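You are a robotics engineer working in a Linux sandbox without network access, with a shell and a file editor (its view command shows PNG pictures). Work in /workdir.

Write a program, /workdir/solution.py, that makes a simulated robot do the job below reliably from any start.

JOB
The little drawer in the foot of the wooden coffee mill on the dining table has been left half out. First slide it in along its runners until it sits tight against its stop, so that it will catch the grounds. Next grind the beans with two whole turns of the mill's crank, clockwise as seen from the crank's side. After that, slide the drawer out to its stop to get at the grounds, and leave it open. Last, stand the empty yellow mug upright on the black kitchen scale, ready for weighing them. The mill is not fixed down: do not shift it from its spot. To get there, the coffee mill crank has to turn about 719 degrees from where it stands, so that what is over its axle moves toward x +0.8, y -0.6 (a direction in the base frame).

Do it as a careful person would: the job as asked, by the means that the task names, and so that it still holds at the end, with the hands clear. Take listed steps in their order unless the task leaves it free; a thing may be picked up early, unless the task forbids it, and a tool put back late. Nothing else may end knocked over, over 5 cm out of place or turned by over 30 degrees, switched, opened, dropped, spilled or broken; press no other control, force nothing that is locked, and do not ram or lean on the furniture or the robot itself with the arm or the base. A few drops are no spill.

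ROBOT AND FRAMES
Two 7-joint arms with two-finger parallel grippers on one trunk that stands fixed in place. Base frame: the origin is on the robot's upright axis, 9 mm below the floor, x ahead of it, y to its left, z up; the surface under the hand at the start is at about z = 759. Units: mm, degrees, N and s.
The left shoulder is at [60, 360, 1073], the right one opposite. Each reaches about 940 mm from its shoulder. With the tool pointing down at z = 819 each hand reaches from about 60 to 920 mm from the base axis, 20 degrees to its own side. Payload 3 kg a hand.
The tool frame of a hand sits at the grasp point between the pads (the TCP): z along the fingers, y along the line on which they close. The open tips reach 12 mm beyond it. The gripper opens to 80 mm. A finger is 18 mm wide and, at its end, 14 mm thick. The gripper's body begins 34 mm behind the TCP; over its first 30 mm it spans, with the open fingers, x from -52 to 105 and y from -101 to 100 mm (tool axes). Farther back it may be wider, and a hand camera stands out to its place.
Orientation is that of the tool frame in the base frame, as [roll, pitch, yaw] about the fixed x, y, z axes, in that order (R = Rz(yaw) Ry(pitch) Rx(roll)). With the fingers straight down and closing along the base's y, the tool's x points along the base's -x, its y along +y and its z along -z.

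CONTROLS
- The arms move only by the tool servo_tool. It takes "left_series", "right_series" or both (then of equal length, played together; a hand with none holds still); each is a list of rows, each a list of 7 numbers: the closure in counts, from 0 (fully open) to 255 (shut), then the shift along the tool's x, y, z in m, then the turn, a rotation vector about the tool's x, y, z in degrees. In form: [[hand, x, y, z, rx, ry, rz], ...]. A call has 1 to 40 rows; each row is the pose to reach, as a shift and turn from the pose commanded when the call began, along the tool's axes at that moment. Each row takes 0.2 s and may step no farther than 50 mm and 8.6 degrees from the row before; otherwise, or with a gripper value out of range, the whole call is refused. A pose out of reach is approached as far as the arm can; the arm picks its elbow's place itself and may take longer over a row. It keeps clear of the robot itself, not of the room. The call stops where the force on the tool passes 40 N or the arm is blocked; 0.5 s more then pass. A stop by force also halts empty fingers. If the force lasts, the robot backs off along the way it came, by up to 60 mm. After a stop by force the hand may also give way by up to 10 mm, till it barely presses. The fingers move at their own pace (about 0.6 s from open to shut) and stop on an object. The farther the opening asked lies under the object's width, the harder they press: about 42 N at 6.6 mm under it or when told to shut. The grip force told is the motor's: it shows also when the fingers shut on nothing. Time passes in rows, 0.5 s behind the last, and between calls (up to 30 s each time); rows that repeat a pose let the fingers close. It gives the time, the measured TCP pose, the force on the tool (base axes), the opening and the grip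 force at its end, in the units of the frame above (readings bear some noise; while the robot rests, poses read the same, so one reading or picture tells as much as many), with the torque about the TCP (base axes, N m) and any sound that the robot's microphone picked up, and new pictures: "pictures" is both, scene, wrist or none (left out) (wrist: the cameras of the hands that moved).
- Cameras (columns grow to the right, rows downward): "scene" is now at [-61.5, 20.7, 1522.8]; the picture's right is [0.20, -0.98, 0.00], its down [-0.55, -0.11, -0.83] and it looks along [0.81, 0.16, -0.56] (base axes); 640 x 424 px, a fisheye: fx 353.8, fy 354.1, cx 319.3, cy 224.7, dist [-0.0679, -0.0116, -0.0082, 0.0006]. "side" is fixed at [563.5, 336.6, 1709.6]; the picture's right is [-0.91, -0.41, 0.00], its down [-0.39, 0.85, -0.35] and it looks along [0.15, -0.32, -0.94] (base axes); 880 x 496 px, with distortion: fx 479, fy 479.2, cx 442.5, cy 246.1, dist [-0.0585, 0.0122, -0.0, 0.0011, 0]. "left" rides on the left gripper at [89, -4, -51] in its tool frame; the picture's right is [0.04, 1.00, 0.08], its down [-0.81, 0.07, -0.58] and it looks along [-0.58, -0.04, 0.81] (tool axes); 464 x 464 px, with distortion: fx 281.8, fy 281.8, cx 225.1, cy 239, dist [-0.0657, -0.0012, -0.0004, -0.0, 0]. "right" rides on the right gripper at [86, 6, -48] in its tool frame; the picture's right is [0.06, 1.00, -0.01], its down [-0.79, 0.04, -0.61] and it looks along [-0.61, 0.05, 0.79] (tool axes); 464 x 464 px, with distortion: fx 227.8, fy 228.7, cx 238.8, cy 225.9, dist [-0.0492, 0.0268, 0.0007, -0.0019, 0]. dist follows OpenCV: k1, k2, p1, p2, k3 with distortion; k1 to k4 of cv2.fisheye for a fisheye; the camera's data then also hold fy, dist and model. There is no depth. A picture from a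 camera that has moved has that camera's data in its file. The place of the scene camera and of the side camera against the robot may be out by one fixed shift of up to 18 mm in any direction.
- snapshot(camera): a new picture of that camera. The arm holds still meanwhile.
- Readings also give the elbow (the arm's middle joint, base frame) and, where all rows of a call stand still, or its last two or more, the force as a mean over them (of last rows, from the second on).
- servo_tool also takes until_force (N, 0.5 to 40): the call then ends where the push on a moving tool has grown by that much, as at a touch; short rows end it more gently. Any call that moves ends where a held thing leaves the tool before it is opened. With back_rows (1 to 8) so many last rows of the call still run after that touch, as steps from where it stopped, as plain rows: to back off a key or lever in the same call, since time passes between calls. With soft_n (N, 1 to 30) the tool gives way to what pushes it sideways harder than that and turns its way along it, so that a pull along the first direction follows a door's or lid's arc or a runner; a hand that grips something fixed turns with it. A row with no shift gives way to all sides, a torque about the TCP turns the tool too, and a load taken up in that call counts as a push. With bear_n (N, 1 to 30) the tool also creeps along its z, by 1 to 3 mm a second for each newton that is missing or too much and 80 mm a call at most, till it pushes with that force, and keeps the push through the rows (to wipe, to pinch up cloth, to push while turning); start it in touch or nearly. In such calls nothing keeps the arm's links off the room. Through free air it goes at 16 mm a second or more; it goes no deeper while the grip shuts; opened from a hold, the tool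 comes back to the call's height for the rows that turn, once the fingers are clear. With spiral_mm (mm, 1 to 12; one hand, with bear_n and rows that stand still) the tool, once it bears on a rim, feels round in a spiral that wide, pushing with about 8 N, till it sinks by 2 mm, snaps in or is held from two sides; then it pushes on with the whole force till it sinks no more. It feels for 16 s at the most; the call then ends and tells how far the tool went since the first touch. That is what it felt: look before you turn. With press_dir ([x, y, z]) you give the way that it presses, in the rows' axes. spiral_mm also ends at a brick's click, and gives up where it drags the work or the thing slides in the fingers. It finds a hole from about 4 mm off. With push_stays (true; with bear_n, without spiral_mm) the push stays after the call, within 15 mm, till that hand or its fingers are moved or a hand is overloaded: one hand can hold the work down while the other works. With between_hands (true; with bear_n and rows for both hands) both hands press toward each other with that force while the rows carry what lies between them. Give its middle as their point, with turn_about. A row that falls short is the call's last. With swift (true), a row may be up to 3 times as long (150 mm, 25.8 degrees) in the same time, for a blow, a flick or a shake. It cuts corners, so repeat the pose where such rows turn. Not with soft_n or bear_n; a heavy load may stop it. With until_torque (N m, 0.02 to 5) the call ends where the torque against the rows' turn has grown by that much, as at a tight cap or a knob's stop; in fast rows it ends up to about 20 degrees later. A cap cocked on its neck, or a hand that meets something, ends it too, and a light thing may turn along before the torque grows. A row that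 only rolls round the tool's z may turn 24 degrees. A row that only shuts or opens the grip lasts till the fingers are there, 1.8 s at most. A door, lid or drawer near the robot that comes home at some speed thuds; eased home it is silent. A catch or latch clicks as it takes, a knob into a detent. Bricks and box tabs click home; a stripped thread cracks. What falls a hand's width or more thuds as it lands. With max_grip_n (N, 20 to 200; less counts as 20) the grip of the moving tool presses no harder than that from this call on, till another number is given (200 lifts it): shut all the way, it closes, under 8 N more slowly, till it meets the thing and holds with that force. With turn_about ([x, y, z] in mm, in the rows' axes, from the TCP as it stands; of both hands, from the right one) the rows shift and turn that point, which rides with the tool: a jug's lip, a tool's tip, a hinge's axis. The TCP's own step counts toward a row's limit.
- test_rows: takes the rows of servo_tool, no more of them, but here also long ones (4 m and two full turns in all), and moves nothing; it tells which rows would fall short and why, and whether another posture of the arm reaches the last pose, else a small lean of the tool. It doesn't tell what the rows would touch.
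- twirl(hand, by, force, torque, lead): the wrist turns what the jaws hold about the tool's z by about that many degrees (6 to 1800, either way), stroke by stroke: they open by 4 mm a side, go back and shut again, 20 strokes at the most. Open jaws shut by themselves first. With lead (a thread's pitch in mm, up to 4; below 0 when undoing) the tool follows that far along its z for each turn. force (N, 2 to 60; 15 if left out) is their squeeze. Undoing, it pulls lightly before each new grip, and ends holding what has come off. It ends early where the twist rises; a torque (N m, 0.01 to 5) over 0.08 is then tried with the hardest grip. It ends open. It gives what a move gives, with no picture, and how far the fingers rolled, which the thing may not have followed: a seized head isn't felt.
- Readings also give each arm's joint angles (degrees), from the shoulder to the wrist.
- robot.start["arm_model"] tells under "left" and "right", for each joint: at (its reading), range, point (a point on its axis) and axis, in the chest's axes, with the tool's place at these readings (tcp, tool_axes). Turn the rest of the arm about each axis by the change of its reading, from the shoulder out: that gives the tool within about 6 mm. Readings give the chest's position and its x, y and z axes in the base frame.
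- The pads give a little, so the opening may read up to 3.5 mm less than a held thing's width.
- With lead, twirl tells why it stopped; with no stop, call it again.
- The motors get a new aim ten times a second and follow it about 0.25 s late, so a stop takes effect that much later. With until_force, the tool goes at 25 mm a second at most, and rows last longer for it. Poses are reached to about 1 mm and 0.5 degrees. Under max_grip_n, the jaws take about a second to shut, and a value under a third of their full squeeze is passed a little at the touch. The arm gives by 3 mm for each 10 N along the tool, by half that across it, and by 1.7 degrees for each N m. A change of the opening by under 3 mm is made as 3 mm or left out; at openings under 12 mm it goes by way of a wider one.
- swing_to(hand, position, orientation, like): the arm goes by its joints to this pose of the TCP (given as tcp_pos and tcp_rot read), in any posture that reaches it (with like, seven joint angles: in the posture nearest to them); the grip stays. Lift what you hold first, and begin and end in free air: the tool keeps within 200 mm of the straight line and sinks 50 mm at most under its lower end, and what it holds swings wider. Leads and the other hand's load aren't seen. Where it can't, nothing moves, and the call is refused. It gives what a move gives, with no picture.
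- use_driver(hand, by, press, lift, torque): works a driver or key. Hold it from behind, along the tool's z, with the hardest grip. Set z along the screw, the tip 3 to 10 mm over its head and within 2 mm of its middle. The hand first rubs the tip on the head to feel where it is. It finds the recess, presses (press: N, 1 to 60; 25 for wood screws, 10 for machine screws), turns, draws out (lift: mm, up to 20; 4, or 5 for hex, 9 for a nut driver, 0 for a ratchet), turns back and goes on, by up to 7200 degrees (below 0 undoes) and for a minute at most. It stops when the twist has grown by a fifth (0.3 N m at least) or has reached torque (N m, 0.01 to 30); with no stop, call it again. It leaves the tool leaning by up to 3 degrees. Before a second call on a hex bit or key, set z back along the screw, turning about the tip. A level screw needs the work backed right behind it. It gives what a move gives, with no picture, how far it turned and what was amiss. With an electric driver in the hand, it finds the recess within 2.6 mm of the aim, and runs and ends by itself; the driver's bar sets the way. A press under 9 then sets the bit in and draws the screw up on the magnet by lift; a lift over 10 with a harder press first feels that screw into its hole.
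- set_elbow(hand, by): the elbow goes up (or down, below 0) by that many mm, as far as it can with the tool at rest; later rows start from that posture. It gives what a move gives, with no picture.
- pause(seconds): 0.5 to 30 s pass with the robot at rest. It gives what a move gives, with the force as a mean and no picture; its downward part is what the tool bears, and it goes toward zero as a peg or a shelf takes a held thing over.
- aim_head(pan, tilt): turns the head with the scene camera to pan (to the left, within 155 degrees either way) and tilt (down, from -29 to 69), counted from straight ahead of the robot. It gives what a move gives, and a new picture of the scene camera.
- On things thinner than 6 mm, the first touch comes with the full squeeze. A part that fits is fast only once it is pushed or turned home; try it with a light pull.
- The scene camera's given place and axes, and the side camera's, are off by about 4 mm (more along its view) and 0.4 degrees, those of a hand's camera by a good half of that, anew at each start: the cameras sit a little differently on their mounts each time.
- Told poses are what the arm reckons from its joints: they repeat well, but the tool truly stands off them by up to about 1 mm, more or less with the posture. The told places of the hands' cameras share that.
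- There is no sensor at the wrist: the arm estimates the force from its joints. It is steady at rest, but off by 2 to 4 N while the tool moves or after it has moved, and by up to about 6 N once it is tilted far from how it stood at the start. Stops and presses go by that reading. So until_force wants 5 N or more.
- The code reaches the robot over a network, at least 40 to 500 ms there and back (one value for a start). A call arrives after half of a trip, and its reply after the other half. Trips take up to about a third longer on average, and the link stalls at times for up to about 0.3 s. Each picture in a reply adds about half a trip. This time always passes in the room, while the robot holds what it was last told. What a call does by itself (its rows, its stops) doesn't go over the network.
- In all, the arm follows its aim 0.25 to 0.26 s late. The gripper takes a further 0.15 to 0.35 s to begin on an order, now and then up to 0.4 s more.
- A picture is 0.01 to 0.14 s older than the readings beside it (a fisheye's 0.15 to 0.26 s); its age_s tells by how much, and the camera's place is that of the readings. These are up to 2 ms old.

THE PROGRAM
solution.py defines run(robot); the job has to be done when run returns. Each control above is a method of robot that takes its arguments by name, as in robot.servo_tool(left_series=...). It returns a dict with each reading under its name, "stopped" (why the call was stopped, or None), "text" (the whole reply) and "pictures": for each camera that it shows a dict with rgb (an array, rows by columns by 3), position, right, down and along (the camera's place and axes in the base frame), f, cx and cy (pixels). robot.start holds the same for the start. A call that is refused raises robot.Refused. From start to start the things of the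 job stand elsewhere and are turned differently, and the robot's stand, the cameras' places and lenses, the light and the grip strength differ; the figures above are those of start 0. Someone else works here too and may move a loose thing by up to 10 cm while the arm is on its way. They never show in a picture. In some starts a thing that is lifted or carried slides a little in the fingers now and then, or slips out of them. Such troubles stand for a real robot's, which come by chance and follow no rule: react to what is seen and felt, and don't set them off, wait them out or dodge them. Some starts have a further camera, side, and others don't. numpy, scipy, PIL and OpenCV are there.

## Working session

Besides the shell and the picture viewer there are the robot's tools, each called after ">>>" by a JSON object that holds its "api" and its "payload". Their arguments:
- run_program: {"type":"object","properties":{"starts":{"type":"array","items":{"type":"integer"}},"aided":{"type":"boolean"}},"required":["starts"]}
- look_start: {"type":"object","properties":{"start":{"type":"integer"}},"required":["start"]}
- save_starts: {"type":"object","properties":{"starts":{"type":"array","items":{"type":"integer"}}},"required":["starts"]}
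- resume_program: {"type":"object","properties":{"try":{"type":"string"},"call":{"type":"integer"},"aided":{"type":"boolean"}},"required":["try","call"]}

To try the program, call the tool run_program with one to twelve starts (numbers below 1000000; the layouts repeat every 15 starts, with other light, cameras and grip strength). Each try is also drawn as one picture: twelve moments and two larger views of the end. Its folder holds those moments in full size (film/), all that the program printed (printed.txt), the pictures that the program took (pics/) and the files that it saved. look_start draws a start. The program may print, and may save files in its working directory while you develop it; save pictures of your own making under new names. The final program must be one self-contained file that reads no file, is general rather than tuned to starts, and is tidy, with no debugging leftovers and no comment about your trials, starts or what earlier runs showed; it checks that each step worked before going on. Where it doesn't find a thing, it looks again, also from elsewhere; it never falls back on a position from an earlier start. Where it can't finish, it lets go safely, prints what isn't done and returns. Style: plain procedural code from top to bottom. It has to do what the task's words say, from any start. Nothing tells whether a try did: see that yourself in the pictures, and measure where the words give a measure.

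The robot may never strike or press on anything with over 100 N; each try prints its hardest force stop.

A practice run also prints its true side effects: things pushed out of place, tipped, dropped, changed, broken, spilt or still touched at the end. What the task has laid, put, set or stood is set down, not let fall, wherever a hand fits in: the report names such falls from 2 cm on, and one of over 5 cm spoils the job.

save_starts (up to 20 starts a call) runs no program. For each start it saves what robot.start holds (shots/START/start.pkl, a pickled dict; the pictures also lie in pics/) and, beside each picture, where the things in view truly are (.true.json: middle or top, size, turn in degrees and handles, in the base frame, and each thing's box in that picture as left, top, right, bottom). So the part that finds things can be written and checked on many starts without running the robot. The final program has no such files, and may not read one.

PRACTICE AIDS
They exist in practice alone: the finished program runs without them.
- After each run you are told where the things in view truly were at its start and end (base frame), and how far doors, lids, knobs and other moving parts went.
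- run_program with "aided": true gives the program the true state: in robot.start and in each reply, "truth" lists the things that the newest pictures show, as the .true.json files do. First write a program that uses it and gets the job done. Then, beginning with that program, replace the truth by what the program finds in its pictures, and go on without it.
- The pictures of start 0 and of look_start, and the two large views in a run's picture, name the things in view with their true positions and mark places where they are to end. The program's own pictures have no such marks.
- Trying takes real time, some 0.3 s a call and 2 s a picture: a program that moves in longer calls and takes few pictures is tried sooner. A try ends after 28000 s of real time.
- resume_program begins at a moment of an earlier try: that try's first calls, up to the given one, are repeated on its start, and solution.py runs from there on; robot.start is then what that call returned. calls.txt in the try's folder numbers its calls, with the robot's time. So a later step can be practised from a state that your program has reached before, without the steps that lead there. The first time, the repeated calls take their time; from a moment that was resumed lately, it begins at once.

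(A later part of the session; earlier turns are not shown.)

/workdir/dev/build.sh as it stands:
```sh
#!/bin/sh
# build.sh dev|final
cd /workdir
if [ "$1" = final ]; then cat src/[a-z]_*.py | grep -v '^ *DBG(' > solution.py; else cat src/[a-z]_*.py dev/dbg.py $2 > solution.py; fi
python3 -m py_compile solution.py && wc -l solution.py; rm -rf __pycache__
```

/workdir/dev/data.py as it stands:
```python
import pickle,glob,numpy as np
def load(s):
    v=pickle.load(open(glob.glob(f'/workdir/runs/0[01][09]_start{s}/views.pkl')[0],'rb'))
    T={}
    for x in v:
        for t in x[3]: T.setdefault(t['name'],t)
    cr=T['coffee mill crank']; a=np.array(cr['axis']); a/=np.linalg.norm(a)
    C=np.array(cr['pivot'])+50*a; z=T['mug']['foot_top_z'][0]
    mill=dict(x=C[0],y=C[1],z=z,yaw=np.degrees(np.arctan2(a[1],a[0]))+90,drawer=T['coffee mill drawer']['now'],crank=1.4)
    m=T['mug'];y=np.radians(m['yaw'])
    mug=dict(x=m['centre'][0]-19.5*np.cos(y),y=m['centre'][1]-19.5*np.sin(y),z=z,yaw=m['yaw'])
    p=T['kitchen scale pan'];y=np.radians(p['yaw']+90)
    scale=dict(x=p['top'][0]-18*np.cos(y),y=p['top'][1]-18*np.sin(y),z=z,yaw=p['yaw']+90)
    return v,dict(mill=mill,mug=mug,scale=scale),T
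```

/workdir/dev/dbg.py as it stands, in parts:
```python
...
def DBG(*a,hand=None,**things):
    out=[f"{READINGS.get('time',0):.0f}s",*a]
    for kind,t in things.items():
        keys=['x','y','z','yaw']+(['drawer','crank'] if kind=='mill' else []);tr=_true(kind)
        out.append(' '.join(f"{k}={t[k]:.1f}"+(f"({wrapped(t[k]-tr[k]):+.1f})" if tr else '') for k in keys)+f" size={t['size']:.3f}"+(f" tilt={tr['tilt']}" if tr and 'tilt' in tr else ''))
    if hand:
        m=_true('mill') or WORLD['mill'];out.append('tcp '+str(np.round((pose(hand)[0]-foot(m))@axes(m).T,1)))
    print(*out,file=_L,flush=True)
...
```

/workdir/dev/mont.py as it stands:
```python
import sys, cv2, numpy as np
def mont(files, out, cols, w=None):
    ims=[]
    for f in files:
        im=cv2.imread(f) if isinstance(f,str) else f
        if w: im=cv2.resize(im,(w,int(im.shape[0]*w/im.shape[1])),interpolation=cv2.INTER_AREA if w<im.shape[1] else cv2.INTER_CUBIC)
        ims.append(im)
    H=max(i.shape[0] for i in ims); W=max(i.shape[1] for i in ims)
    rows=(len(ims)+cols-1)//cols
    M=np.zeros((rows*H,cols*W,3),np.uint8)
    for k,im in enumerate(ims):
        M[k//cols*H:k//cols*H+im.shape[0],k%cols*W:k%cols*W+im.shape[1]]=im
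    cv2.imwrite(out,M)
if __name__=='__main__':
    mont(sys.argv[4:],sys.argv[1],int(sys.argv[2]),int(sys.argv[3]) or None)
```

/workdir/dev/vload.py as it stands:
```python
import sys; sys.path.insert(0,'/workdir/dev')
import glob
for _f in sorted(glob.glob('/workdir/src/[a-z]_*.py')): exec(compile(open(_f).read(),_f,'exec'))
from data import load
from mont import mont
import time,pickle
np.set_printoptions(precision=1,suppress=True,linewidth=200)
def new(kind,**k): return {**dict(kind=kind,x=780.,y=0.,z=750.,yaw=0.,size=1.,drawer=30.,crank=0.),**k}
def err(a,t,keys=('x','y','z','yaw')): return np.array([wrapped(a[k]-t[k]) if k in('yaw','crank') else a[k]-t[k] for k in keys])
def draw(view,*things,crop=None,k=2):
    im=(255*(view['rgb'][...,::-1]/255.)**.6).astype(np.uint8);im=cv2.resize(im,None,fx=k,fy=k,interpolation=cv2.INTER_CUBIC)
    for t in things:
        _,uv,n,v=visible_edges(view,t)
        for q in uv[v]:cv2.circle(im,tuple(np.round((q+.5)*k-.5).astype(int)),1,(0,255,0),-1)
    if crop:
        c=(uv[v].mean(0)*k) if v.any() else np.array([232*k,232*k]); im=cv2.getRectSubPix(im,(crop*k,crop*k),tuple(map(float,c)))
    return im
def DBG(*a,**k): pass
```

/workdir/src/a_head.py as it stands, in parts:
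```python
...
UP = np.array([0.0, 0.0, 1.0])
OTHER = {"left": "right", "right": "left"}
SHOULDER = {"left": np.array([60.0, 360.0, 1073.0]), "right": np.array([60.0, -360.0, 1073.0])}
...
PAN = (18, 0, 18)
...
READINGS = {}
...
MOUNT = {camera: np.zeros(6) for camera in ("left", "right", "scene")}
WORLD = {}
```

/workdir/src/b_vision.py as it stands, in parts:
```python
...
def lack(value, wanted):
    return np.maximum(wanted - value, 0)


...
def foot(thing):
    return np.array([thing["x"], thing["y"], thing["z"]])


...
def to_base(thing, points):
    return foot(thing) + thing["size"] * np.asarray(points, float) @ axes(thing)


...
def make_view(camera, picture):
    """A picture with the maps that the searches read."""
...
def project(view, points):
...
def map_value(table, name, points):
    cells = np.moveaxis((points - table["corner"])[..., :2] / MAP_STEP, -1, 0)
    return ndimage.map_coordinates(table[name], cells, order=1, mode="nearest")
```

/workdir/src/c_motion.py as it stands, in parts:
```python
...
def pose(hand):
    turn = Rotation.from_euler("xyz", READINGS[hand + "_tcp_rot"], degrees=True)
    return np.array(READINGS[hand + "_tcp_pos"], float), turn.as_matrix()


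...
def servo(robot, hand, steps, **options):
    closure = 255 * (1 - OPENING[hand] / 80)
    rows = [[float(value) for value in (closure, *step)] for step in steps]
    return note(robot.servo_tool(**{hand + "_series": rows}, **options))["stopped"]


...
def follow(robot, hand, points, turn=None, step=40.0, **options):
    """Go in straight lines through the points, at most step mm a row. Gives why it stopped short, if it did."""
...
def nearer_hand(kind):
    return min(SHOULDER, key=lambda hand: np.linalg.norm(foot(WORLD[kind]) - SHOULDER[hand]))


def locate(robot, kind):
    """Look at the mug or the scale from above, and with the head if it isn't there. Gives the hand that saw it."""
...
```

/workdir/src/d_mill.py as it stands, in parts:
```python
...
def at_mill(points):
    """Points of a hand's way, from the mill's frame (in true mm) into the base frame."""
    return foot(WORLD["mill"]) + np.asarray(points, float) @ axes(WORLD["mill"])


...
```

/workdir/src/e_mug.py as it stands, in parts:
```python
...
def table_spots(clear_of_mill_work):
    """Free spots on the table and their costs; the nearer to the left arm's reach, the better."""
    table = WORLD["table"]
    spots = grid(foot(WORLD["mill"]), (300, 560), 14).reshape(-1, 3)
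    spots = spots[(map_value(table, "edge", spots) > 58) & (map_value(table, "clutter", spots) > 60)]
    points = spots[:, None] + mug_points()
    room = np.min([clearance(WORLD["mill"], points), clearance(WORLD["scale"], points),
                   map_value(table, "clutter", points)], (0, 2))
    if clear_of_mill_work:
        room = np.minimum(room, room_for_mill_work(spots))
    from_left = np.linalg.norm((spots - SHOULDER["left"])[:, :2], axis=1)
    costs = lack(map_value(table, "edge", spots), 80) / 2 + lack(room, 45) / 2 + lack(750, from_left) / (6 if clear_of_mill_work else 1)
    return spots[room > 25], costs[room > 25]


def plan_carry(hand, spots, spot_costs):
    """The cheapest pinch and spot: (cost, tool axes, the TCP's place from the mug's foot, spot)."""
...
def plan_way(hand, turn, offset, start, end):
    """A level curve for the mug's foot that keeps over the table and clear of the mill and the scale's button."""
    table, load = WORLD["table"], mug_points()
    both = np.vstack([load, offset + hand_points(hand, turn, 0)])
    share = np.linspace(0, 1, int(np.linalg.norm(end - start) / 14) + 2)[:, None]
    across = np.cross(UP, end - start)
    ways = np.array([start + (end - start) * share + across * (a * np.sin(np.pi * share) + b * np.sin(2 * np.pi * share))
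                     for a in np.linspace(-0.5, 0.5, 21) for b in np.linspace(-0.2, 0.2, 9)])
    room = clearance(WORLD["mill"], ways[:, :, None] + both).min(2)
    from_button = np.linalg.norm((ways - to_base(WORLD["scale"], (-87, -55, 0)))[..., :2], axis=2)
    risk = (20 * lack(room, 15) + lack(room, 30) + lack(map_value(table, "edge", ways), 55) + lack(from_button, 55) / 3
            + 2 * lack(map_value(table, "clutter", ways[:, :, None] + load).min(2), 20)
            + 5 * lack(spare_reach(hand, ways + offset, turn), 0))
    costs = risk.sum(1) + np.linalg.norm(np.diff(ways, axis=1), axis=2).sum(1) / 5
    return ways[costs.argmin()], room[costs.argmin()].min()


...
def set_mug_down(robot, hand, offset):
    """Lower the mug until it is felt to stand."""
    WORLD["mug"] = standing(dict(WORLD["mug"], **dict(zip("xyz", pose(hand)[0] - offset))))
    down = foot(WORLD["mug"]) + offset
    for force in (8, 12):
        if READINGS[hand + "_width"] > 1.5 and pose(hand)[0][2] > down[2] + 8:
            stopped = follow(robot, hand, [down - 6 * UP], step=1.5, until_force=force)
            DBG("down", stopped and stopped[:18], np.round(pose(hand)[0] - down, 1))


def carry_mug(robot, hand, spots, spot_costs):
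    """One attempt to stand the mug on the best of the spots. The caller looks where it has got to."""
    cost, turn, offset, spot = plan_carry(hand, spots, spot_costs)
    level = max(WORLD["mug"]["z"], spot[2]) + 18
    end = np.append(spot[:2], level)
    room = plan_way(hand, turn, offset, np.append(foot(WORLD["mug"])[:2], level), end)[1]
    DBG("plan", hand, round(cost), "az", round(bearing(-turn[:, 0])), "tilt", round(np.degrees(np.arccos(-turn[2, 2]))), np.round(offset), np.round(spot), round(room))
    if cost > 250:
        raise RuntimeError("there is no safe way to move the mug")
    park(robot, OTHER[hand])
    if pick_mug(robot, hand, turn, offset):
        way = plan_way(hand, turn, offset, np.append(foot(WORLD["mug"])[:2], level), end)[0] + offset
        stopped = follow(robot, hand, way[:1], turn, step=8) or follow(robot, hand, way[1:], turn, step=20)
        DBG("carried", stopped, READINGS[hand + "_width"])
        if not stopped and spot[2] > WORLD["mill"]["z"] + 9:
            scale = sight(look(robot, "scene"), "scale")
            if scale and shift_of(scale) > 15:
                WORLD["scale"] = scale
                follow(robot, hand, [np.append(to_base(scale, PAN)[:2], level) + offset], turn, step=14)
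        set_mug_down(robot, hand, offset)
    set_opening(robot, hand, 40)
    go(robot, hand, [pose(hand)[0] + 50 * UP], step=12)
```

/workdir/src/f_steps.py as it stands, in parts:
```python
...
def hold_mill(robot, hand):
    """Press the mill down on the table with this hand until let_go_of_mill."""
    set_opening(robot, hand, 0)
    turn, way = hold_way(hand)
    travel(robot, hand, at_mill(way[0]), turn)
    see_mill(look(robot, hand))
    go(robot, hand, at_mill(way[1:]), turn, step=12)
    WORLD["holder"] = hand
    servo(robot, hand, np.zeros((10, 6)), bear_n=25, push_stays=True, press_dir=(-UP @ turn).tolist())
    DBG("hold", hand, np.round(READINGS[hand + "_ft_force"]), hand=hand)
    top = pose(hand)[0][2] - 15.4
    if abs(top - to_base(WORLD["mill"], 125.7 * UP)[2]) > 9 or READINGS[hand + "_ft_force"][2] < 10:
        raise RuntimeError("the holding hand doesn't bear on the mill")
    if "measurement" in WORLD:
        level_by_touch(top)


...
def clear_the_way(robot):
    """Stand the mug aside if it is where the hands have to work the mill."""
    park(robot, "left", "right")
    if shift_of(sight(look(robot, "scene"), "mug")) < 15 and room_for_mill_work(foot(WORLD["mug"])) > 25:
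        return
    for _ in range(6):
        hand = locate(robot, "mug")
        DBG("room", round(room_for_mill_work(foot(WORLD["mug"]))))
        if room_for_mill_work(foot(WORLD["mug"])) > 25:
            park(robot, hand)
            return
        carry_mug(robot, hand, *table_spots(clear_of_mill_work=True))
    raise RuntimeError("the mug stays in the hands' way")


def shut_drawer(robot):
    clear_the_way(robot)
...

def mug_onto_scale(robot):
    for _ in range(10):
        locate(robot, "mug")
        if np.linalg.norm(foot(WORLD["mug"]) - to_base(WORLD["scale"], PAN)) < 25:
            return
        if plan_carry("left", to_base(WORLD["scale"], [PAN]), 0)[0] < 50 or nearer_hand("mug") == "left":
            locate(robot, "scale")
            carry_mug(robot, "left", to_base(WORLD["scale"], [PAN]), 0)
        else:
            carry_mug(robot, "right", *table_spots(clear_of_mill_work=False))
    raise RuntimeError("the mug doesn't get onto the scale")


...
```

```bash
cd /workdir && for s in 2 5; do echo == $s; tail -n 24 runs/013_start$s/log.txt | cut -c1-200; done; grep -c sight runs/013_start*/log.txt; grep -h 'sight mug scene' runs/013_start*/log.txt | cut -c1-120
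```

```text
== 2
292s read drawer 0.36 x=761.9(+1.0) y=-117.6(+1.0) z=747.1(-0.9) yaw=129.1(+0.1) drawer=-0.2(-0.2) crank=729.5(+2.2) size=1.007
300s gripped 12.9 [ 1. -2. -1.] tcp [75.3 -1.6 37.9]
306s pulled stopped in row 12  12.9 [ 1. -2.  1.] tcp [140.3  -1.3  37.9]
312s sight mill left 0.61 x=762.3(+1.4) y=-118.0(+0.5) z=747.1(-0.9) yaw=129.0(+0.0) drawer=65.0(+0.0) crank=729.5(+2.1) size=1.007
312s read drawer 0.5 x=762.3(+1.4) y=-118.1(+0.5) z=747.1(-0.9) yaw=128.9(-0.0) drawer=65.0(+0.0) crank=729.5(+2.1) size=1.007
325s sight mug right 0.58 x=566.1(+0.5) y=-354.6(-1.9) z=747.1(-0.9) yaw=234.0(-3.0) size=0.994 tilt=0
325s plan right 5 az 1 tilt 0 [-0. 37. 73.] [ 594. -160.  747.] 49
334s sight mug right 0.51 x=565.8(+0.2) y=-355.1(-2.4) z=747.1(-0.9) yaw=234.0(-3.0) size=0.994 tilt=0
338s pinched 5.5 40.0 [-4.  2.  4.]
343s carried None 5.5
347s down stopped in row 17  [0.3 0.6 1.3]
352s sight mug right 0.55 x=596.4(+0.4) y=-158.2(-1.9) z=747.1(-0.9) yaw=234.0(-5.0) size=1.015 tilt=0
359s sight scale left 0.8 x=746.7(-0.4) y=175.8(+0.2) z=747.1(-0.9) yaw=-5.4(-0.4) size=1.000
359s plan left 14 az 1 tilt 0 [-1. 38. 75.] [765. 174. 765.] 41
365s sight mug left 0.59 x=596.4(+0.4) y=-157.8(-1.5) z=747.1(-0.9) yaw=240.0(+1.0) size=1.015 tilt=0
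370s pinched 5.9 40.4 [ 2. -1.  2.]
378s carried None 4.3
378s sight scale scene 0.6 x=749.1(+2.1) y=177.7(+2.2) z=747.1(-0.9) yaw=-5.4(-0.4) size=1.000
381s down stopped in row 6 ( [ 0.7  0.7 15.2]
382s down stopped in row 7 ( [ 0.8  0.9 14.7]
388s sight mug left 0.69 x=764.1(+0.4) y=177.7(-0.9) z=765.1(-0.9) yaw=234.0(+1.0) size=1.005 tilt=0
391s sight mill left 0.61 x=762.3(+1.4) y=-118.5(+0.1) z=747.1(-0.9) yaw=128.7(-0.2) drawer=66.0(+1.0) crank=729.5(+2.0) size=1.007
391s read drawer 0.51 x=762.2(+1.3) y=-118.3(+0.3) z=747.1(-0.9) yaw=128.7(-0.2) drawer=65.5(+0.5) crank=729.5(+2.0) size=1.007
396s swung left [-28. -27.   9. 141.   5.  65. -21.] [ -4. -26. -11. 141.  -6.  65. -12.] [ -4. -26. -12. 140.  -6.  65. -12.]
== 5
266s read drawer 0.31 x=832.9(+0.6) y=48.1(-0.2) z=752.5(-0.5) yaw=136.7(+0.1) drawer=-0.1(-0.1) crank=725.2(-0.3) size=1.004
275s gripped 12.9 [-1.  1. -0.] tcp [74.5 -0.4 38.9]
282s pulled stopped in row 13  12.9 [ 5. -1. -1.] tcp [139.3  -0.5  38.7]
288s sight mill left 0.57 x=832.8(+0.8) y=48.2(-0.4) z=752.5(-0.5) yaw=136.8(-0.2) drawer=65.0(+0.0) crank=725.2(-0.4) size=1.004
288s read drawer 0.47 x=832.8(+0.7) y=48.2(-0.4) z=752.5(-0.5) yaw=136.9(-0.1) drawer=64.9(-0.1) crank=725.2(-0.4) size=1.004
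305s sight mug right 0.66 x=706.7(+0.6) y=-282.0(-0.1) z=752.5(-0.5) yaw=108.0(+3.0) size=1.009 tilt=0
305s plan right 6 az 7 tilt 0 [  5. -38.  75.] [679. -64. 752.] 82
315s sight mug right 0.59 x=706.0(-0.0) y=-282.2(-0.4) z=752.5(-0.5) yaw=108.0(+3.0) size=1.009 tilt=0
321s pinched 5.2 39.0 [-1.  0.  4.]
327s carried None 5.2
331s down stopped in row 17  [ 0.3 -1.   0.5]
336s sight mug right 0.63 x=681.5(+0.5) y=-67.2(+0.6) z=752.5(-0.5) yaw=108.0(+3.0) size=1.009 tilt=0
343s sight scale left 0.78 x=766.7(-0.4) y=346.3(-0.9) z=752.5(-0.5) yaw=-7.5(-0.5) size=0.995
343s plan left 11 az -35 tilt 0 [-21. -31.  75.] [784. 344. 770.] 40
351s sight mug left 0.53 x=681.6(+0.5) y=-67.7(+0.1) z=752.5(-0.5) yaw=108.0(+3.0) size=1.009 tilt=0
356s pinched 5.9 38.6 [ 1. -0.  2.]
366s carried None 4.9
366s sight scale scene 0.5 x=769.2(+2.1) y=347.1(-0.1) z=752.5(-0.5) yaw=-7.5(-0.5) size=0.995
368s down stopped in row 5 ( [ 0.7 -1.2 16.9]
370s down stopped in row 7 ( [ 0.9 -1.4 16.5]
376s sight mug left 0.68 x=788.3(+0.2) y=333.5(+0.9) z=770.5(-0.5) yaw=96.0(+0.0) size=1.015 tilt=0
379s sight mill left 0.57 x=832.7(+0.4) y=47.9(+0.5) z=752.5(-0.5) yaw=136.9(+0.2) drawer=65.0(+0.0) crank=725.2(-0.4) size=1.004
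379s read drawer 0.48 x=832.8(+0.4) y=47.7(+0.3) z=752.5(-0.5) yaw=136.8(+0.2) drawer=65.1(+0.1) crank=725.2(-0.4) size=1.004
385s swung left [-28. -26.  10. 141.   5.  65. -21.] [ -5. -26. -11. 141.  -5.  65. -13.] [ -5. -26. -11. 141.  -5.  65. -13.]
runs/013_start2/log.txt:35
runs/013_start3/log.txt:37
runs/013_start5/log.txt:30
runs/013_start6/log.txt:36
runs/013_start8/log.txt:34
runs/013_start9/log.txt:33
41s sight mug scene 0.48 x=694.3(-4.3) y=-351.4(-1.8) z=749.8(+1.8) yaw=234.0(-3.0) size=1.000 tilt=0
144s sight mug scene 0.48 x=563.9(-1.7) y=-354.9(-2.3) z=747.1(-0.9) yaw=234.0(-3.0) size=0.985 tilt=0
162s sight mug scene 0.49 x=566.4(+0.8) y=-355.8(-3.2) z=747.1(-0.9) yaw=228.0(-9.0) size=0.985 tilt=0
181s sight mug scene 0.49 x=565.7(+0.1) y=-355.7(-3.1) z=747.1(-0.9) yaw=228.0(-9.0) size=0.985 tilt=0
200s sight mug scene 0.5 x=565.9(+0.3) y=-355.7(-3.0) z=747.1(-0.9) yaw=228.0(-9.0) size=0.985 tilt=0
223s sight mug scene 0.5 x=565.7(+0.1) y=-355.7(-3.0) z=747.1(-0.9) yaw=228.0(-9.0) size=0.985 tilt=0
243s sight mug scene 0.49 x=565.8(+0.2) y=-355.6(-3.0) z=747.1(-0.9) yaw=228.0(-9.0) size=0.985 tilt=0
274s sight mug scene 0.47 x=564.4(-1.2) y=-354.7(-2.1) z=747.1(-0.9) yaw=228.0(-9.0) size=0.985 tilt=0
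38s sight mug scene 0.44 x=701.2(-4.1) y=-216.0(-1.0) z=745.6(-0.4) yaw=114.0(+2.0) size=1.000 tilt=0
135s sight mug scene 0.48 x=634.1(-2.9) y=-268.5(-2.3) z=744.1(-1.9) yaw=108.0(-3.0) size=0.987 tilt=0
191s sight mug scene 0.48 x=633.6(-3.3) y=-267.1(-0.9) z=746.6(+0.6) yaw=108.0(-3.0) size=0.987 tilt=0
221s sight mug scene 0.46 x=635.4(-1.6) y=-266.4(-0.2) z=745.1(-0.9) yaw=108.0(-3.0) size=0.987 tilt=0
241s sight mug scene 0.47 x=636.1(-0.9) y=-267.3(-1.1) z=745.1(-0.9) yaw=108.0(-3.0) size=0.987 tilt=0
262s sight mug scene 0.46 x=635.8(-1.2) y=-265.4(+0.8) z=745.1(-0.9) yaw=114.0(+3.0) size=0.987 tilt=0
288s sight mug scene 0.47 x=635.5(-1.5) y=-266.7(-0.5) z=745.1(-0.9) yaw=108.0(-3.0) size=0.987 tilt=0
310s sight mug scene 0.46 x=635.8(-1.1) y=-267.2(-1.0) z=745.1(-0.9) yaw=108.0(-3.0) size=0.987 tilt=0
344s sight mug scene 0.48 x=634.9(-2.1) y=-268.1(-1.9) z=745.1(-0.9) yaw=108.0(-3.0) size=0.987 tilt=0
396s sight mug scene 0.48 x=633.7(-3.3) y=-268.6(-2.4) z=745.6(-0.4) yaw=108.0(-3.0) size=0.987 tilt=0
37s sight mug scene 0.4 x=708.7(+2.6) y=-283.9(-2.0) z=755.4(+2.4) yaw=180.0(+75.0) size=1.000 tilt=0
101s sight mug scene 0.4 x=711.8(+5.7) y=-284.9(-3.1) z=752.5(-0.5) yaw=180.0(+75.0) size=1.000 tilt=0
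120s sight mug scene 0.43 x=713.0(+6.9) y=-284.8(-2.9) z=752.5(-0.5) yaw=150.0(+45.0) size=1.000 tilt=0
143s sight mug scene 0.43 x=713.0(+7.0) y=-284.7(-2.9) z=752.5(-0.5) yaw=144.0(+39.0) size=1.000 tilt=0
164s sight mug scene 0.43 x=712.7(+6.7) y=-284.6(-2.8) z=752.5(-0.5) yaw=144.0(+39.0) size=1.000 tilt=0
189s sight mug scene 0.42 x=713.0(+7.0) y=-284.7(-2.8) z=752.5(-0.5) yaw=150.0(+45.0) size=1.000 tilt=0
212s sight mug scene 0.41 x=713.0(+7.0) y=-284.7(-2.9) z=752.5(-0.5) yaw=180.0(+75.0) size=1.000 tilt=0
247s sight mug scene 0.41 x=711.4(+5.4) y=-285.0(-3.1) z=752.5(-0.5) yaw=180.0(+75.0) size=1.000 tilt=0
41s sight mug scene 0.43 x=635.7(-5.0) y=-217.7(-3.3) z=738.7(-4.3) yaw=108.0(-2.0) size=1.000 tilt=0
142s sight mug scene 0.42 x=642.8(-6.2) y=-305.9(-3.7) z=742.6(-0.4) yaw=108.0(-3.0) size=0.999 tilt=0
162s sight mug scene 0.38 x=642.5(-6.5) y=-304.1(-1.9) z=742.6(-0.4) yaw=114.0(+3.0) size=0.999 tilt=0
184s sight mug scene 0.39 x=642.9(-6.0) y=-304.5(-2.3) z=742.6(-0.4) yaw=114.0(+3.0) size=0.999 tilt=0
206s sight mug scene 0.39 x=643.1(-5.9) y=-304.1(-1.9) z=742.6(-0.4) yaw=114.0(+3.0) size=0.999 tilt=0
234s sight mug scene 0.39 x=642.8(-6.2) y=-304.4(-2.2) z=742.6(-0.4) yaw=114.0(+3.0) size=0.999 tilt=0
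257s sight mug scene 0.39 x=642.8(-6.2) y=-304.1(-1.9) z=742.6(-0.4) yaw=114.0(+3.0) size=0.999 tilt=0
293s sight mug scene 0.41 x=642.6(-6.4) y=-305.9(-3.7) z=742.6(-0.4) yaw=108.0(-3.0) size=0.999 tilt=0
42s sight mug scene 0.37 x=808.7(-1.8) y=-154.0(+4.0) z=746.8(+3.8) yaw=36.0(-6.0) size=1.000 tilt=0
145s sight mug scene 0.43 x=600.6(+4.6) y=-255.8(-1.3) z=744.0(+1.0) yaw=54.0(+10.0) size=0.989 tilt=0
166s sight mug scene 0.42 x=599.7(+3.8) y=-254.2(+0.3) z=744.0(+1.0) yaw=48.0(+4.0) size=0.989 tilt=0
188s sight mug scene 0.43 x=599.3(+3.3) y=-255.2(-0.6) z=744.0(+1.0) yaw=48.0(+4.0) size=0.989 tilt=0
210s sight mug scene 0.42 x=599.6(+3.6) y=-254.2(+0.3) z=744.0(+1.0) yaw=48.0(+4.0) size=0.989 tilt=0
239s sight mug scene 0.43 x=599.9(+3.9) y=-254.4(+0.2) z=744.0(+1.0) yaw=48.0(+4.0) size=0.989 tilt=0
262s sight mug scene 0.42 x=599.9(+3.9) y=-254.3(+0.2) z=744.0(+1.0) yaw=48.0(+4.0) size=0.989 tilt=0
299s sight mug scene 0.42 x=601.1(+5.1) y=-256.1(-1.5) z=744.0(+1.0) yaw=54.0(+10.0) size=0.989 tilt=0
358s sight mug scene 0.45 x=601.1(+5.1) y=-253.6(+0.9) z=746.4(+3.4) yaw=48.0(+4.0) size=0.989 tilt=0
39s sight mug scene 0.55 x=714.9(+3.8) y=-359.9(-4.1) z=740.0(-0.0) yaw=72.0(+6.0) size=1.000 tilt=0
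124s sight mug scene 0.56 x=636.7(+4.6) y=-365.5(-3.7) z=737.8(-2.2) yaw=72.0(+6.0) size=0.993 tilt=0
143s sight mug scene 0.57 x=638.9(+6.8) y=-366.9(-5.1) z=737.8(-2.2) yaw=72.0(+6.0) size=0.993 tilt=0
161s sight mug scene 0.56 x=638.7(+6.6) y=-366.3(-4.4) z=737.8(-2.2) yaw=72.0(+6.0) size=0.993 tilt=0
180s sight mug scene 0.57 x=638.8(+6.8) y=-366.7(-4.9) z=737.8(-2.2) yaw=72.0(+6.0) size=0.993 tilt=0
204s sight mug scene 0.57 x=638.7(+6.6) y=-366.4(-4.6) z=737.8(-2.2) yaw=72.0(+6.0) size=0.993 tilt=0
223s sight mug scene 0.57 x=638.5(+6.5) y=-366.3(-4.4) z=737.8(-2.2) yaw=72.0(+6.0) size=0.993 tilt=0
256s sight mug scene 0.55 x=635.5(+3.5) y=-365.8(-4.0) z=737.8(-2.2) yaw=72.0(+6.0) size=0.993 tilt=0
```

```bash
cd /workdir && cat dev/show.py; python3 dev/show.py 013_start5 mug 3 | tail -8; python3 dev/show.py 013_start2 mug 3 | tail -8; tail -30 runs/013_start5/calls.txt | cut -c1-250
```

```text
from vload import *
# show.py run kind cols idx...
V=pickle.load(open(glob.glob(f'/workdir/runs/{sys.argv[1]}/views.pkl')[0],'rb'));kind=sys.argv[2];o=[]
if len(sys.argv)<5: print([(i,v[0]) for i,v in enumerate(V)]);sys.exit()
for i in map(int,sys.argv[4:]):
    i%=len(V);cam,pic,W,T,M,P=V[i];nx=V[min(i+1,len(V)-1)]
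    for k in M: MOUNT[k][:]=nx[4][k]
    v=make_view(cam,pic)
    o.append(draw(v,nx[2][kind],crop=260) if kind!='none' else draw(v,k=1))
mont(o,'/workdir/dev/m1.png',int(sys.argv[3]))
[(0, 'scene'), (1, 'right'), (2, 'right'), (3, 'right'), (4, 'left'), (5, 'left'), (6, 'left'), (7, 'scene'), (8, 'scene'), (9, 'right'), (10, 'left'), (11, 'left'), (12, 'scene'), (13, 'left'), (14, 'right'), (15, 'scene'), (16, 'right'), (17, 'scene'), (18, 'right'), (19, 'scene'), (20, 'right'), (21, 'scene'), (22, 'right'), (23, 'scene'), (24, 'right'), (25, 'scene'), (26, 'right'), (27, 'left'), (28, 'left'), (29, 'right'), (30, 'right'), (31, 'right'), (32, 'left'), (33, 'left'), (34, 'scene'), (35, 'left'), (36, 'left')]
[(0, 'scene'), (1, 'right'), (2, 'right'), (3, 'right'), (4, 'left'), (5, 'left'), (6, 'left'), (7, 'scene'), (8, 'scene'), (9, 'right'), (10, 'right'), (11, 'right'), (12, 'right'), (13, 'right'), (14, 'right'), (15, 'left'), (16, 'left'), (17, 'scene'), (18, 'left'), (19, 'right'), (20, 'scene'), (21, 'right'), (22, 'scene'), (23, 'right'), (24, 'scene'), (25, 'right'), (26, 'scene'), (27, 'right'), (28, 'scene'), (29, 'right'), (30, 'scene'), (31, 'right'), (32, 'left'), (33, 'left'), (34, 'right'), (35, 'right'), (36, 'right'), (37, 'left'), (38, 'left'), (39, 'scene'), (40, 'left'), (41, 'left')]
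160 330.8 s servo_tool
161 332.0 s servo_tool
162 333.7 s servo_tool
163 335.0 s servo_tool
164 336.3 s servo_tool
165 336.5 s snapshot
166 340.2 s servo_tool
167 343.2 s servo_tool
168 343.4 s snapshot
169 346.1 s servo_tool
170 349.1 s servo_tool
171 350.9 s servo_tool
172 351.1 s snapshot
173 352.7 s servo_tool
174 355.2 s servo_tool
175 356.5 s servo_tool
176 358.8 s servo_tool
177 365.7 s servo_tool
178 365.9 s snapshot
179 367.9 s servo_tool
180 369.9 s servo_tool
181 371.2 s servo_tool
182 372.9 s servo_tool
183 374.2 s servo_tool
184 375.9 s servo_tool
185 376.1 s snapshot
186 379.4 s servo_tool
187 379.6 s snapshot
188 383.4 s servo_tool
189 384.9 s swing_to
```

```bash
cd /workdir && cat > dev/crop.py <<'E'
import pickle,sys,numpy as np,cv2
from vload import *
# crop.py run:idx ...  (crop about the mug / scale, enlarged)
o=[]
for a in sys.argv[2:]:
    r,i=a.split(':');V=pickle.load(open(f'/workdir/runs/{r}/views.pkl','rb'));cam,pic,W,T,M,P=V[int(i)]
    for k in M: MOUNT[k][:]=M[k]
    v=make_view(cam,pic)
    c=project(v,foot(W[sys.argv[1]])+50*UP).astype(int);h=60 if cam=='scene' else 230
    im=cv2.copyMakeBorder(pic['rgb'],300,300,300,300,cv2.BORDER_CONSTANT)[c[1]+300-h:c[1]+300+h,c[0]+300-h:c[0]+300+h]
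    o.append(cv2.resize(im,(480,480),interpolation=cv2.INTER_CUBIC))
cv2.imwrite('/workdir/dev/m1.png',np.hstack(o)[...,::-1])
E
cd dev && python3 crop.py scale 013_start5:34 013_start2:39 013_start9:-3
```

```text
(no output)
```

View /workdir/dev/m1.png

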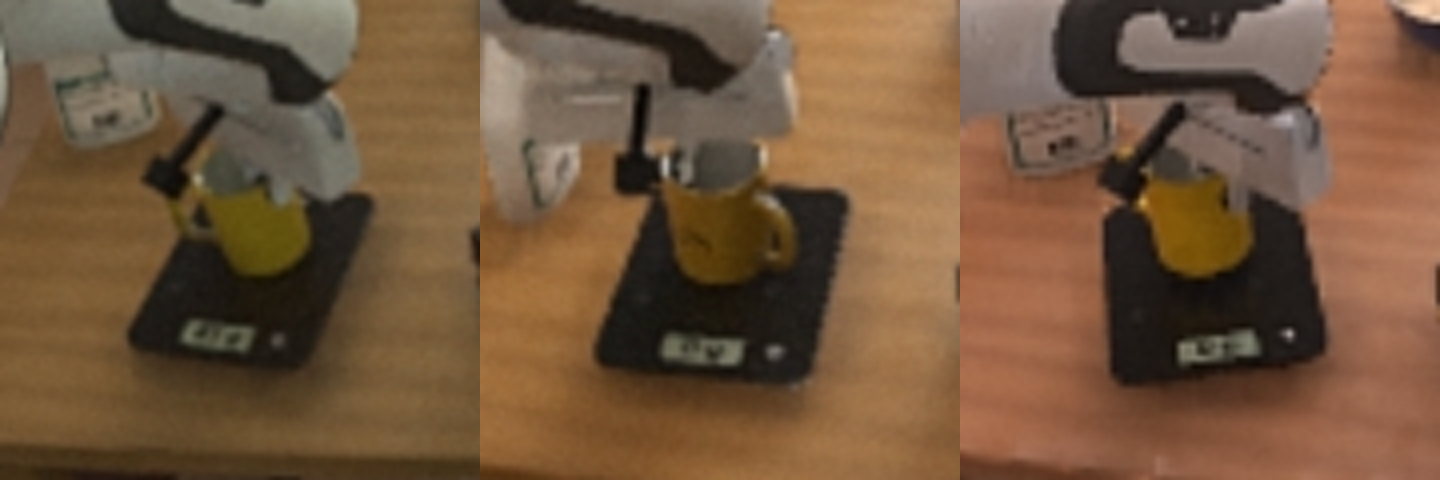

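```bash
cd /workdir && python3 - <<'E'
import re
def sub(f,a,b):
    s=open(f).read(); assert s.count(a)==1,(f,a,s.count(a)); open(f,'w').write(s.replace(a,b))
f='src/f_steps.py'
sub(f,'''    WORLD["holder"] = hand
    servo(robot, hand, np.zeros((10, 6)), bear_n=25, push_stays=True, press_dir=(-UP @ turn).tolist())
''','''    WORLD["holder"] = hand
    follow(robot, hand, [at_mill(way[-1]) - 17 * UP], turn, step=1.5, until_force=7)
    DBG("touch", hand, np.round(READINGS[hand + "_ft_force"]), hand=hand)
    for force in (25, 22, 19):
        if not servo(robot, hand, np.zeros((10, 6)), bear_n=force, push_stays=True, press_dir=(-UP @ turn).tolist()):
            break
''')
sub(f,'''        locate(robot, "mug")
        if np.linalg.norm(foot(WORLD["mug"]) - to_base(WORLD["scale"], PAN)) < 25:
            return
        if plan_carry("left", to_base(WORLD["scale"], [PAN]), 0)[0] < 50 or nearer_hand("mug") == "left":
            locate(robot, "scale")
            carry_mug(robot, "left", to_base(WORLD["scale"], [PAN]), 0)
        else:
            carry_mug(robot, "right", *table_spots(clear_of_mill_work=False))
''','''        hand = locate(robot, "mug")
        if hand != nearer_hand("scale") and plan_carry(OTHER[hand], to_base(WORLD["scale"], [PAN]), 0)[0] > 50:
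            carry_mug(robot, hand, *table_spots(clear_of_mill_work=False))
            continue
        hand = locate(robot, "scale")
        pan = to_base(WORLD["scale"], [PAN])
        if np.linalg.norm(foot(WORLD["mug"]) - pan) < 25:
            return
        carry_mug(robot, hand, pan, 0)
''')
sub(f,'''def mug_onto_scale(robot):
''','''def mug_onto_scale(robot):
    """The hand on the scale's side carries the mug; if need be, the other one first brings it within reach."""
''')
f='src/e_mug.py'
sub(f,'''the nearer to the left arm's reach, the better."""''','''those within reach of the arm on the scale's side are better."""''')
sub(f,'''    from_left = np.linalg.norm((spots - SHOULDER["left"])[:, :2], axis=1)
    costs = lack(map_value(table, "edge", spots), 80) / 2 + lack(room, 45) / 2 + lack(750, from_left) / (6 if clear_of_mill_work else 1)
''','''    if not (room > 25).any():
        raise RuntimeError("there is no free spot for the mug")
    too_far = lack(750, np.linalg.norm((spots - SHOULDER[nearer_hand("scale")])[:, :2], axis=1))
    costs = (lack(map_value(table, "edge", spots), 80) + lack(room, 45)) / 2 + too_far / (6 if clear_of_mill_work else 1)
''')
sub(f,'''            stopped = follow(robot, hand, [down - 6 * UP], step=1.5, until_force=force)
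            DBG("down", stopped and stopped[:18], np.round(pose(hand)[0] - down, 1))
''','''            follow(robot, hand, [down - 6 * UP], step=1.5, until_force=force)
            DBG("down", str(READINGS["stopped"])[:18], np.round(pose(hand)[0] - down, 1), READINGS[hand + "_width"])
''')
sub(f,'''spot[2]) + 18
    end = np.append(spot[:2], level)
    room = plan_way(hand, turn, offset, np.append(foot(WORLD["mug"])[:2], level), end)[1]
''','''spot[2]) + 25
''')
sub(f,''', np.round(spot), round(room))''',''', np.round(spot))''')
sub(f,'''        way = plan_way(hand, turn, offset, np.append(foot(WORLD["mug"])[:2], level), end)[0] + offset
''','''        start, end = (np.append(point[:2], level) for point in (foot(WORLD["mug"]), spot))
        way = plan_way(hand, turn, offset, start, end) + offset
''')
sub(f,'''    return ways[costs.argmin()], room[costs.argmin()].min()''','''    DBG("way room", round(room[costs.argmin()].min()))
    return ways[costs.argmin()]''')
E
dev/build.sh dev
```

```text
1049 solution.py
```

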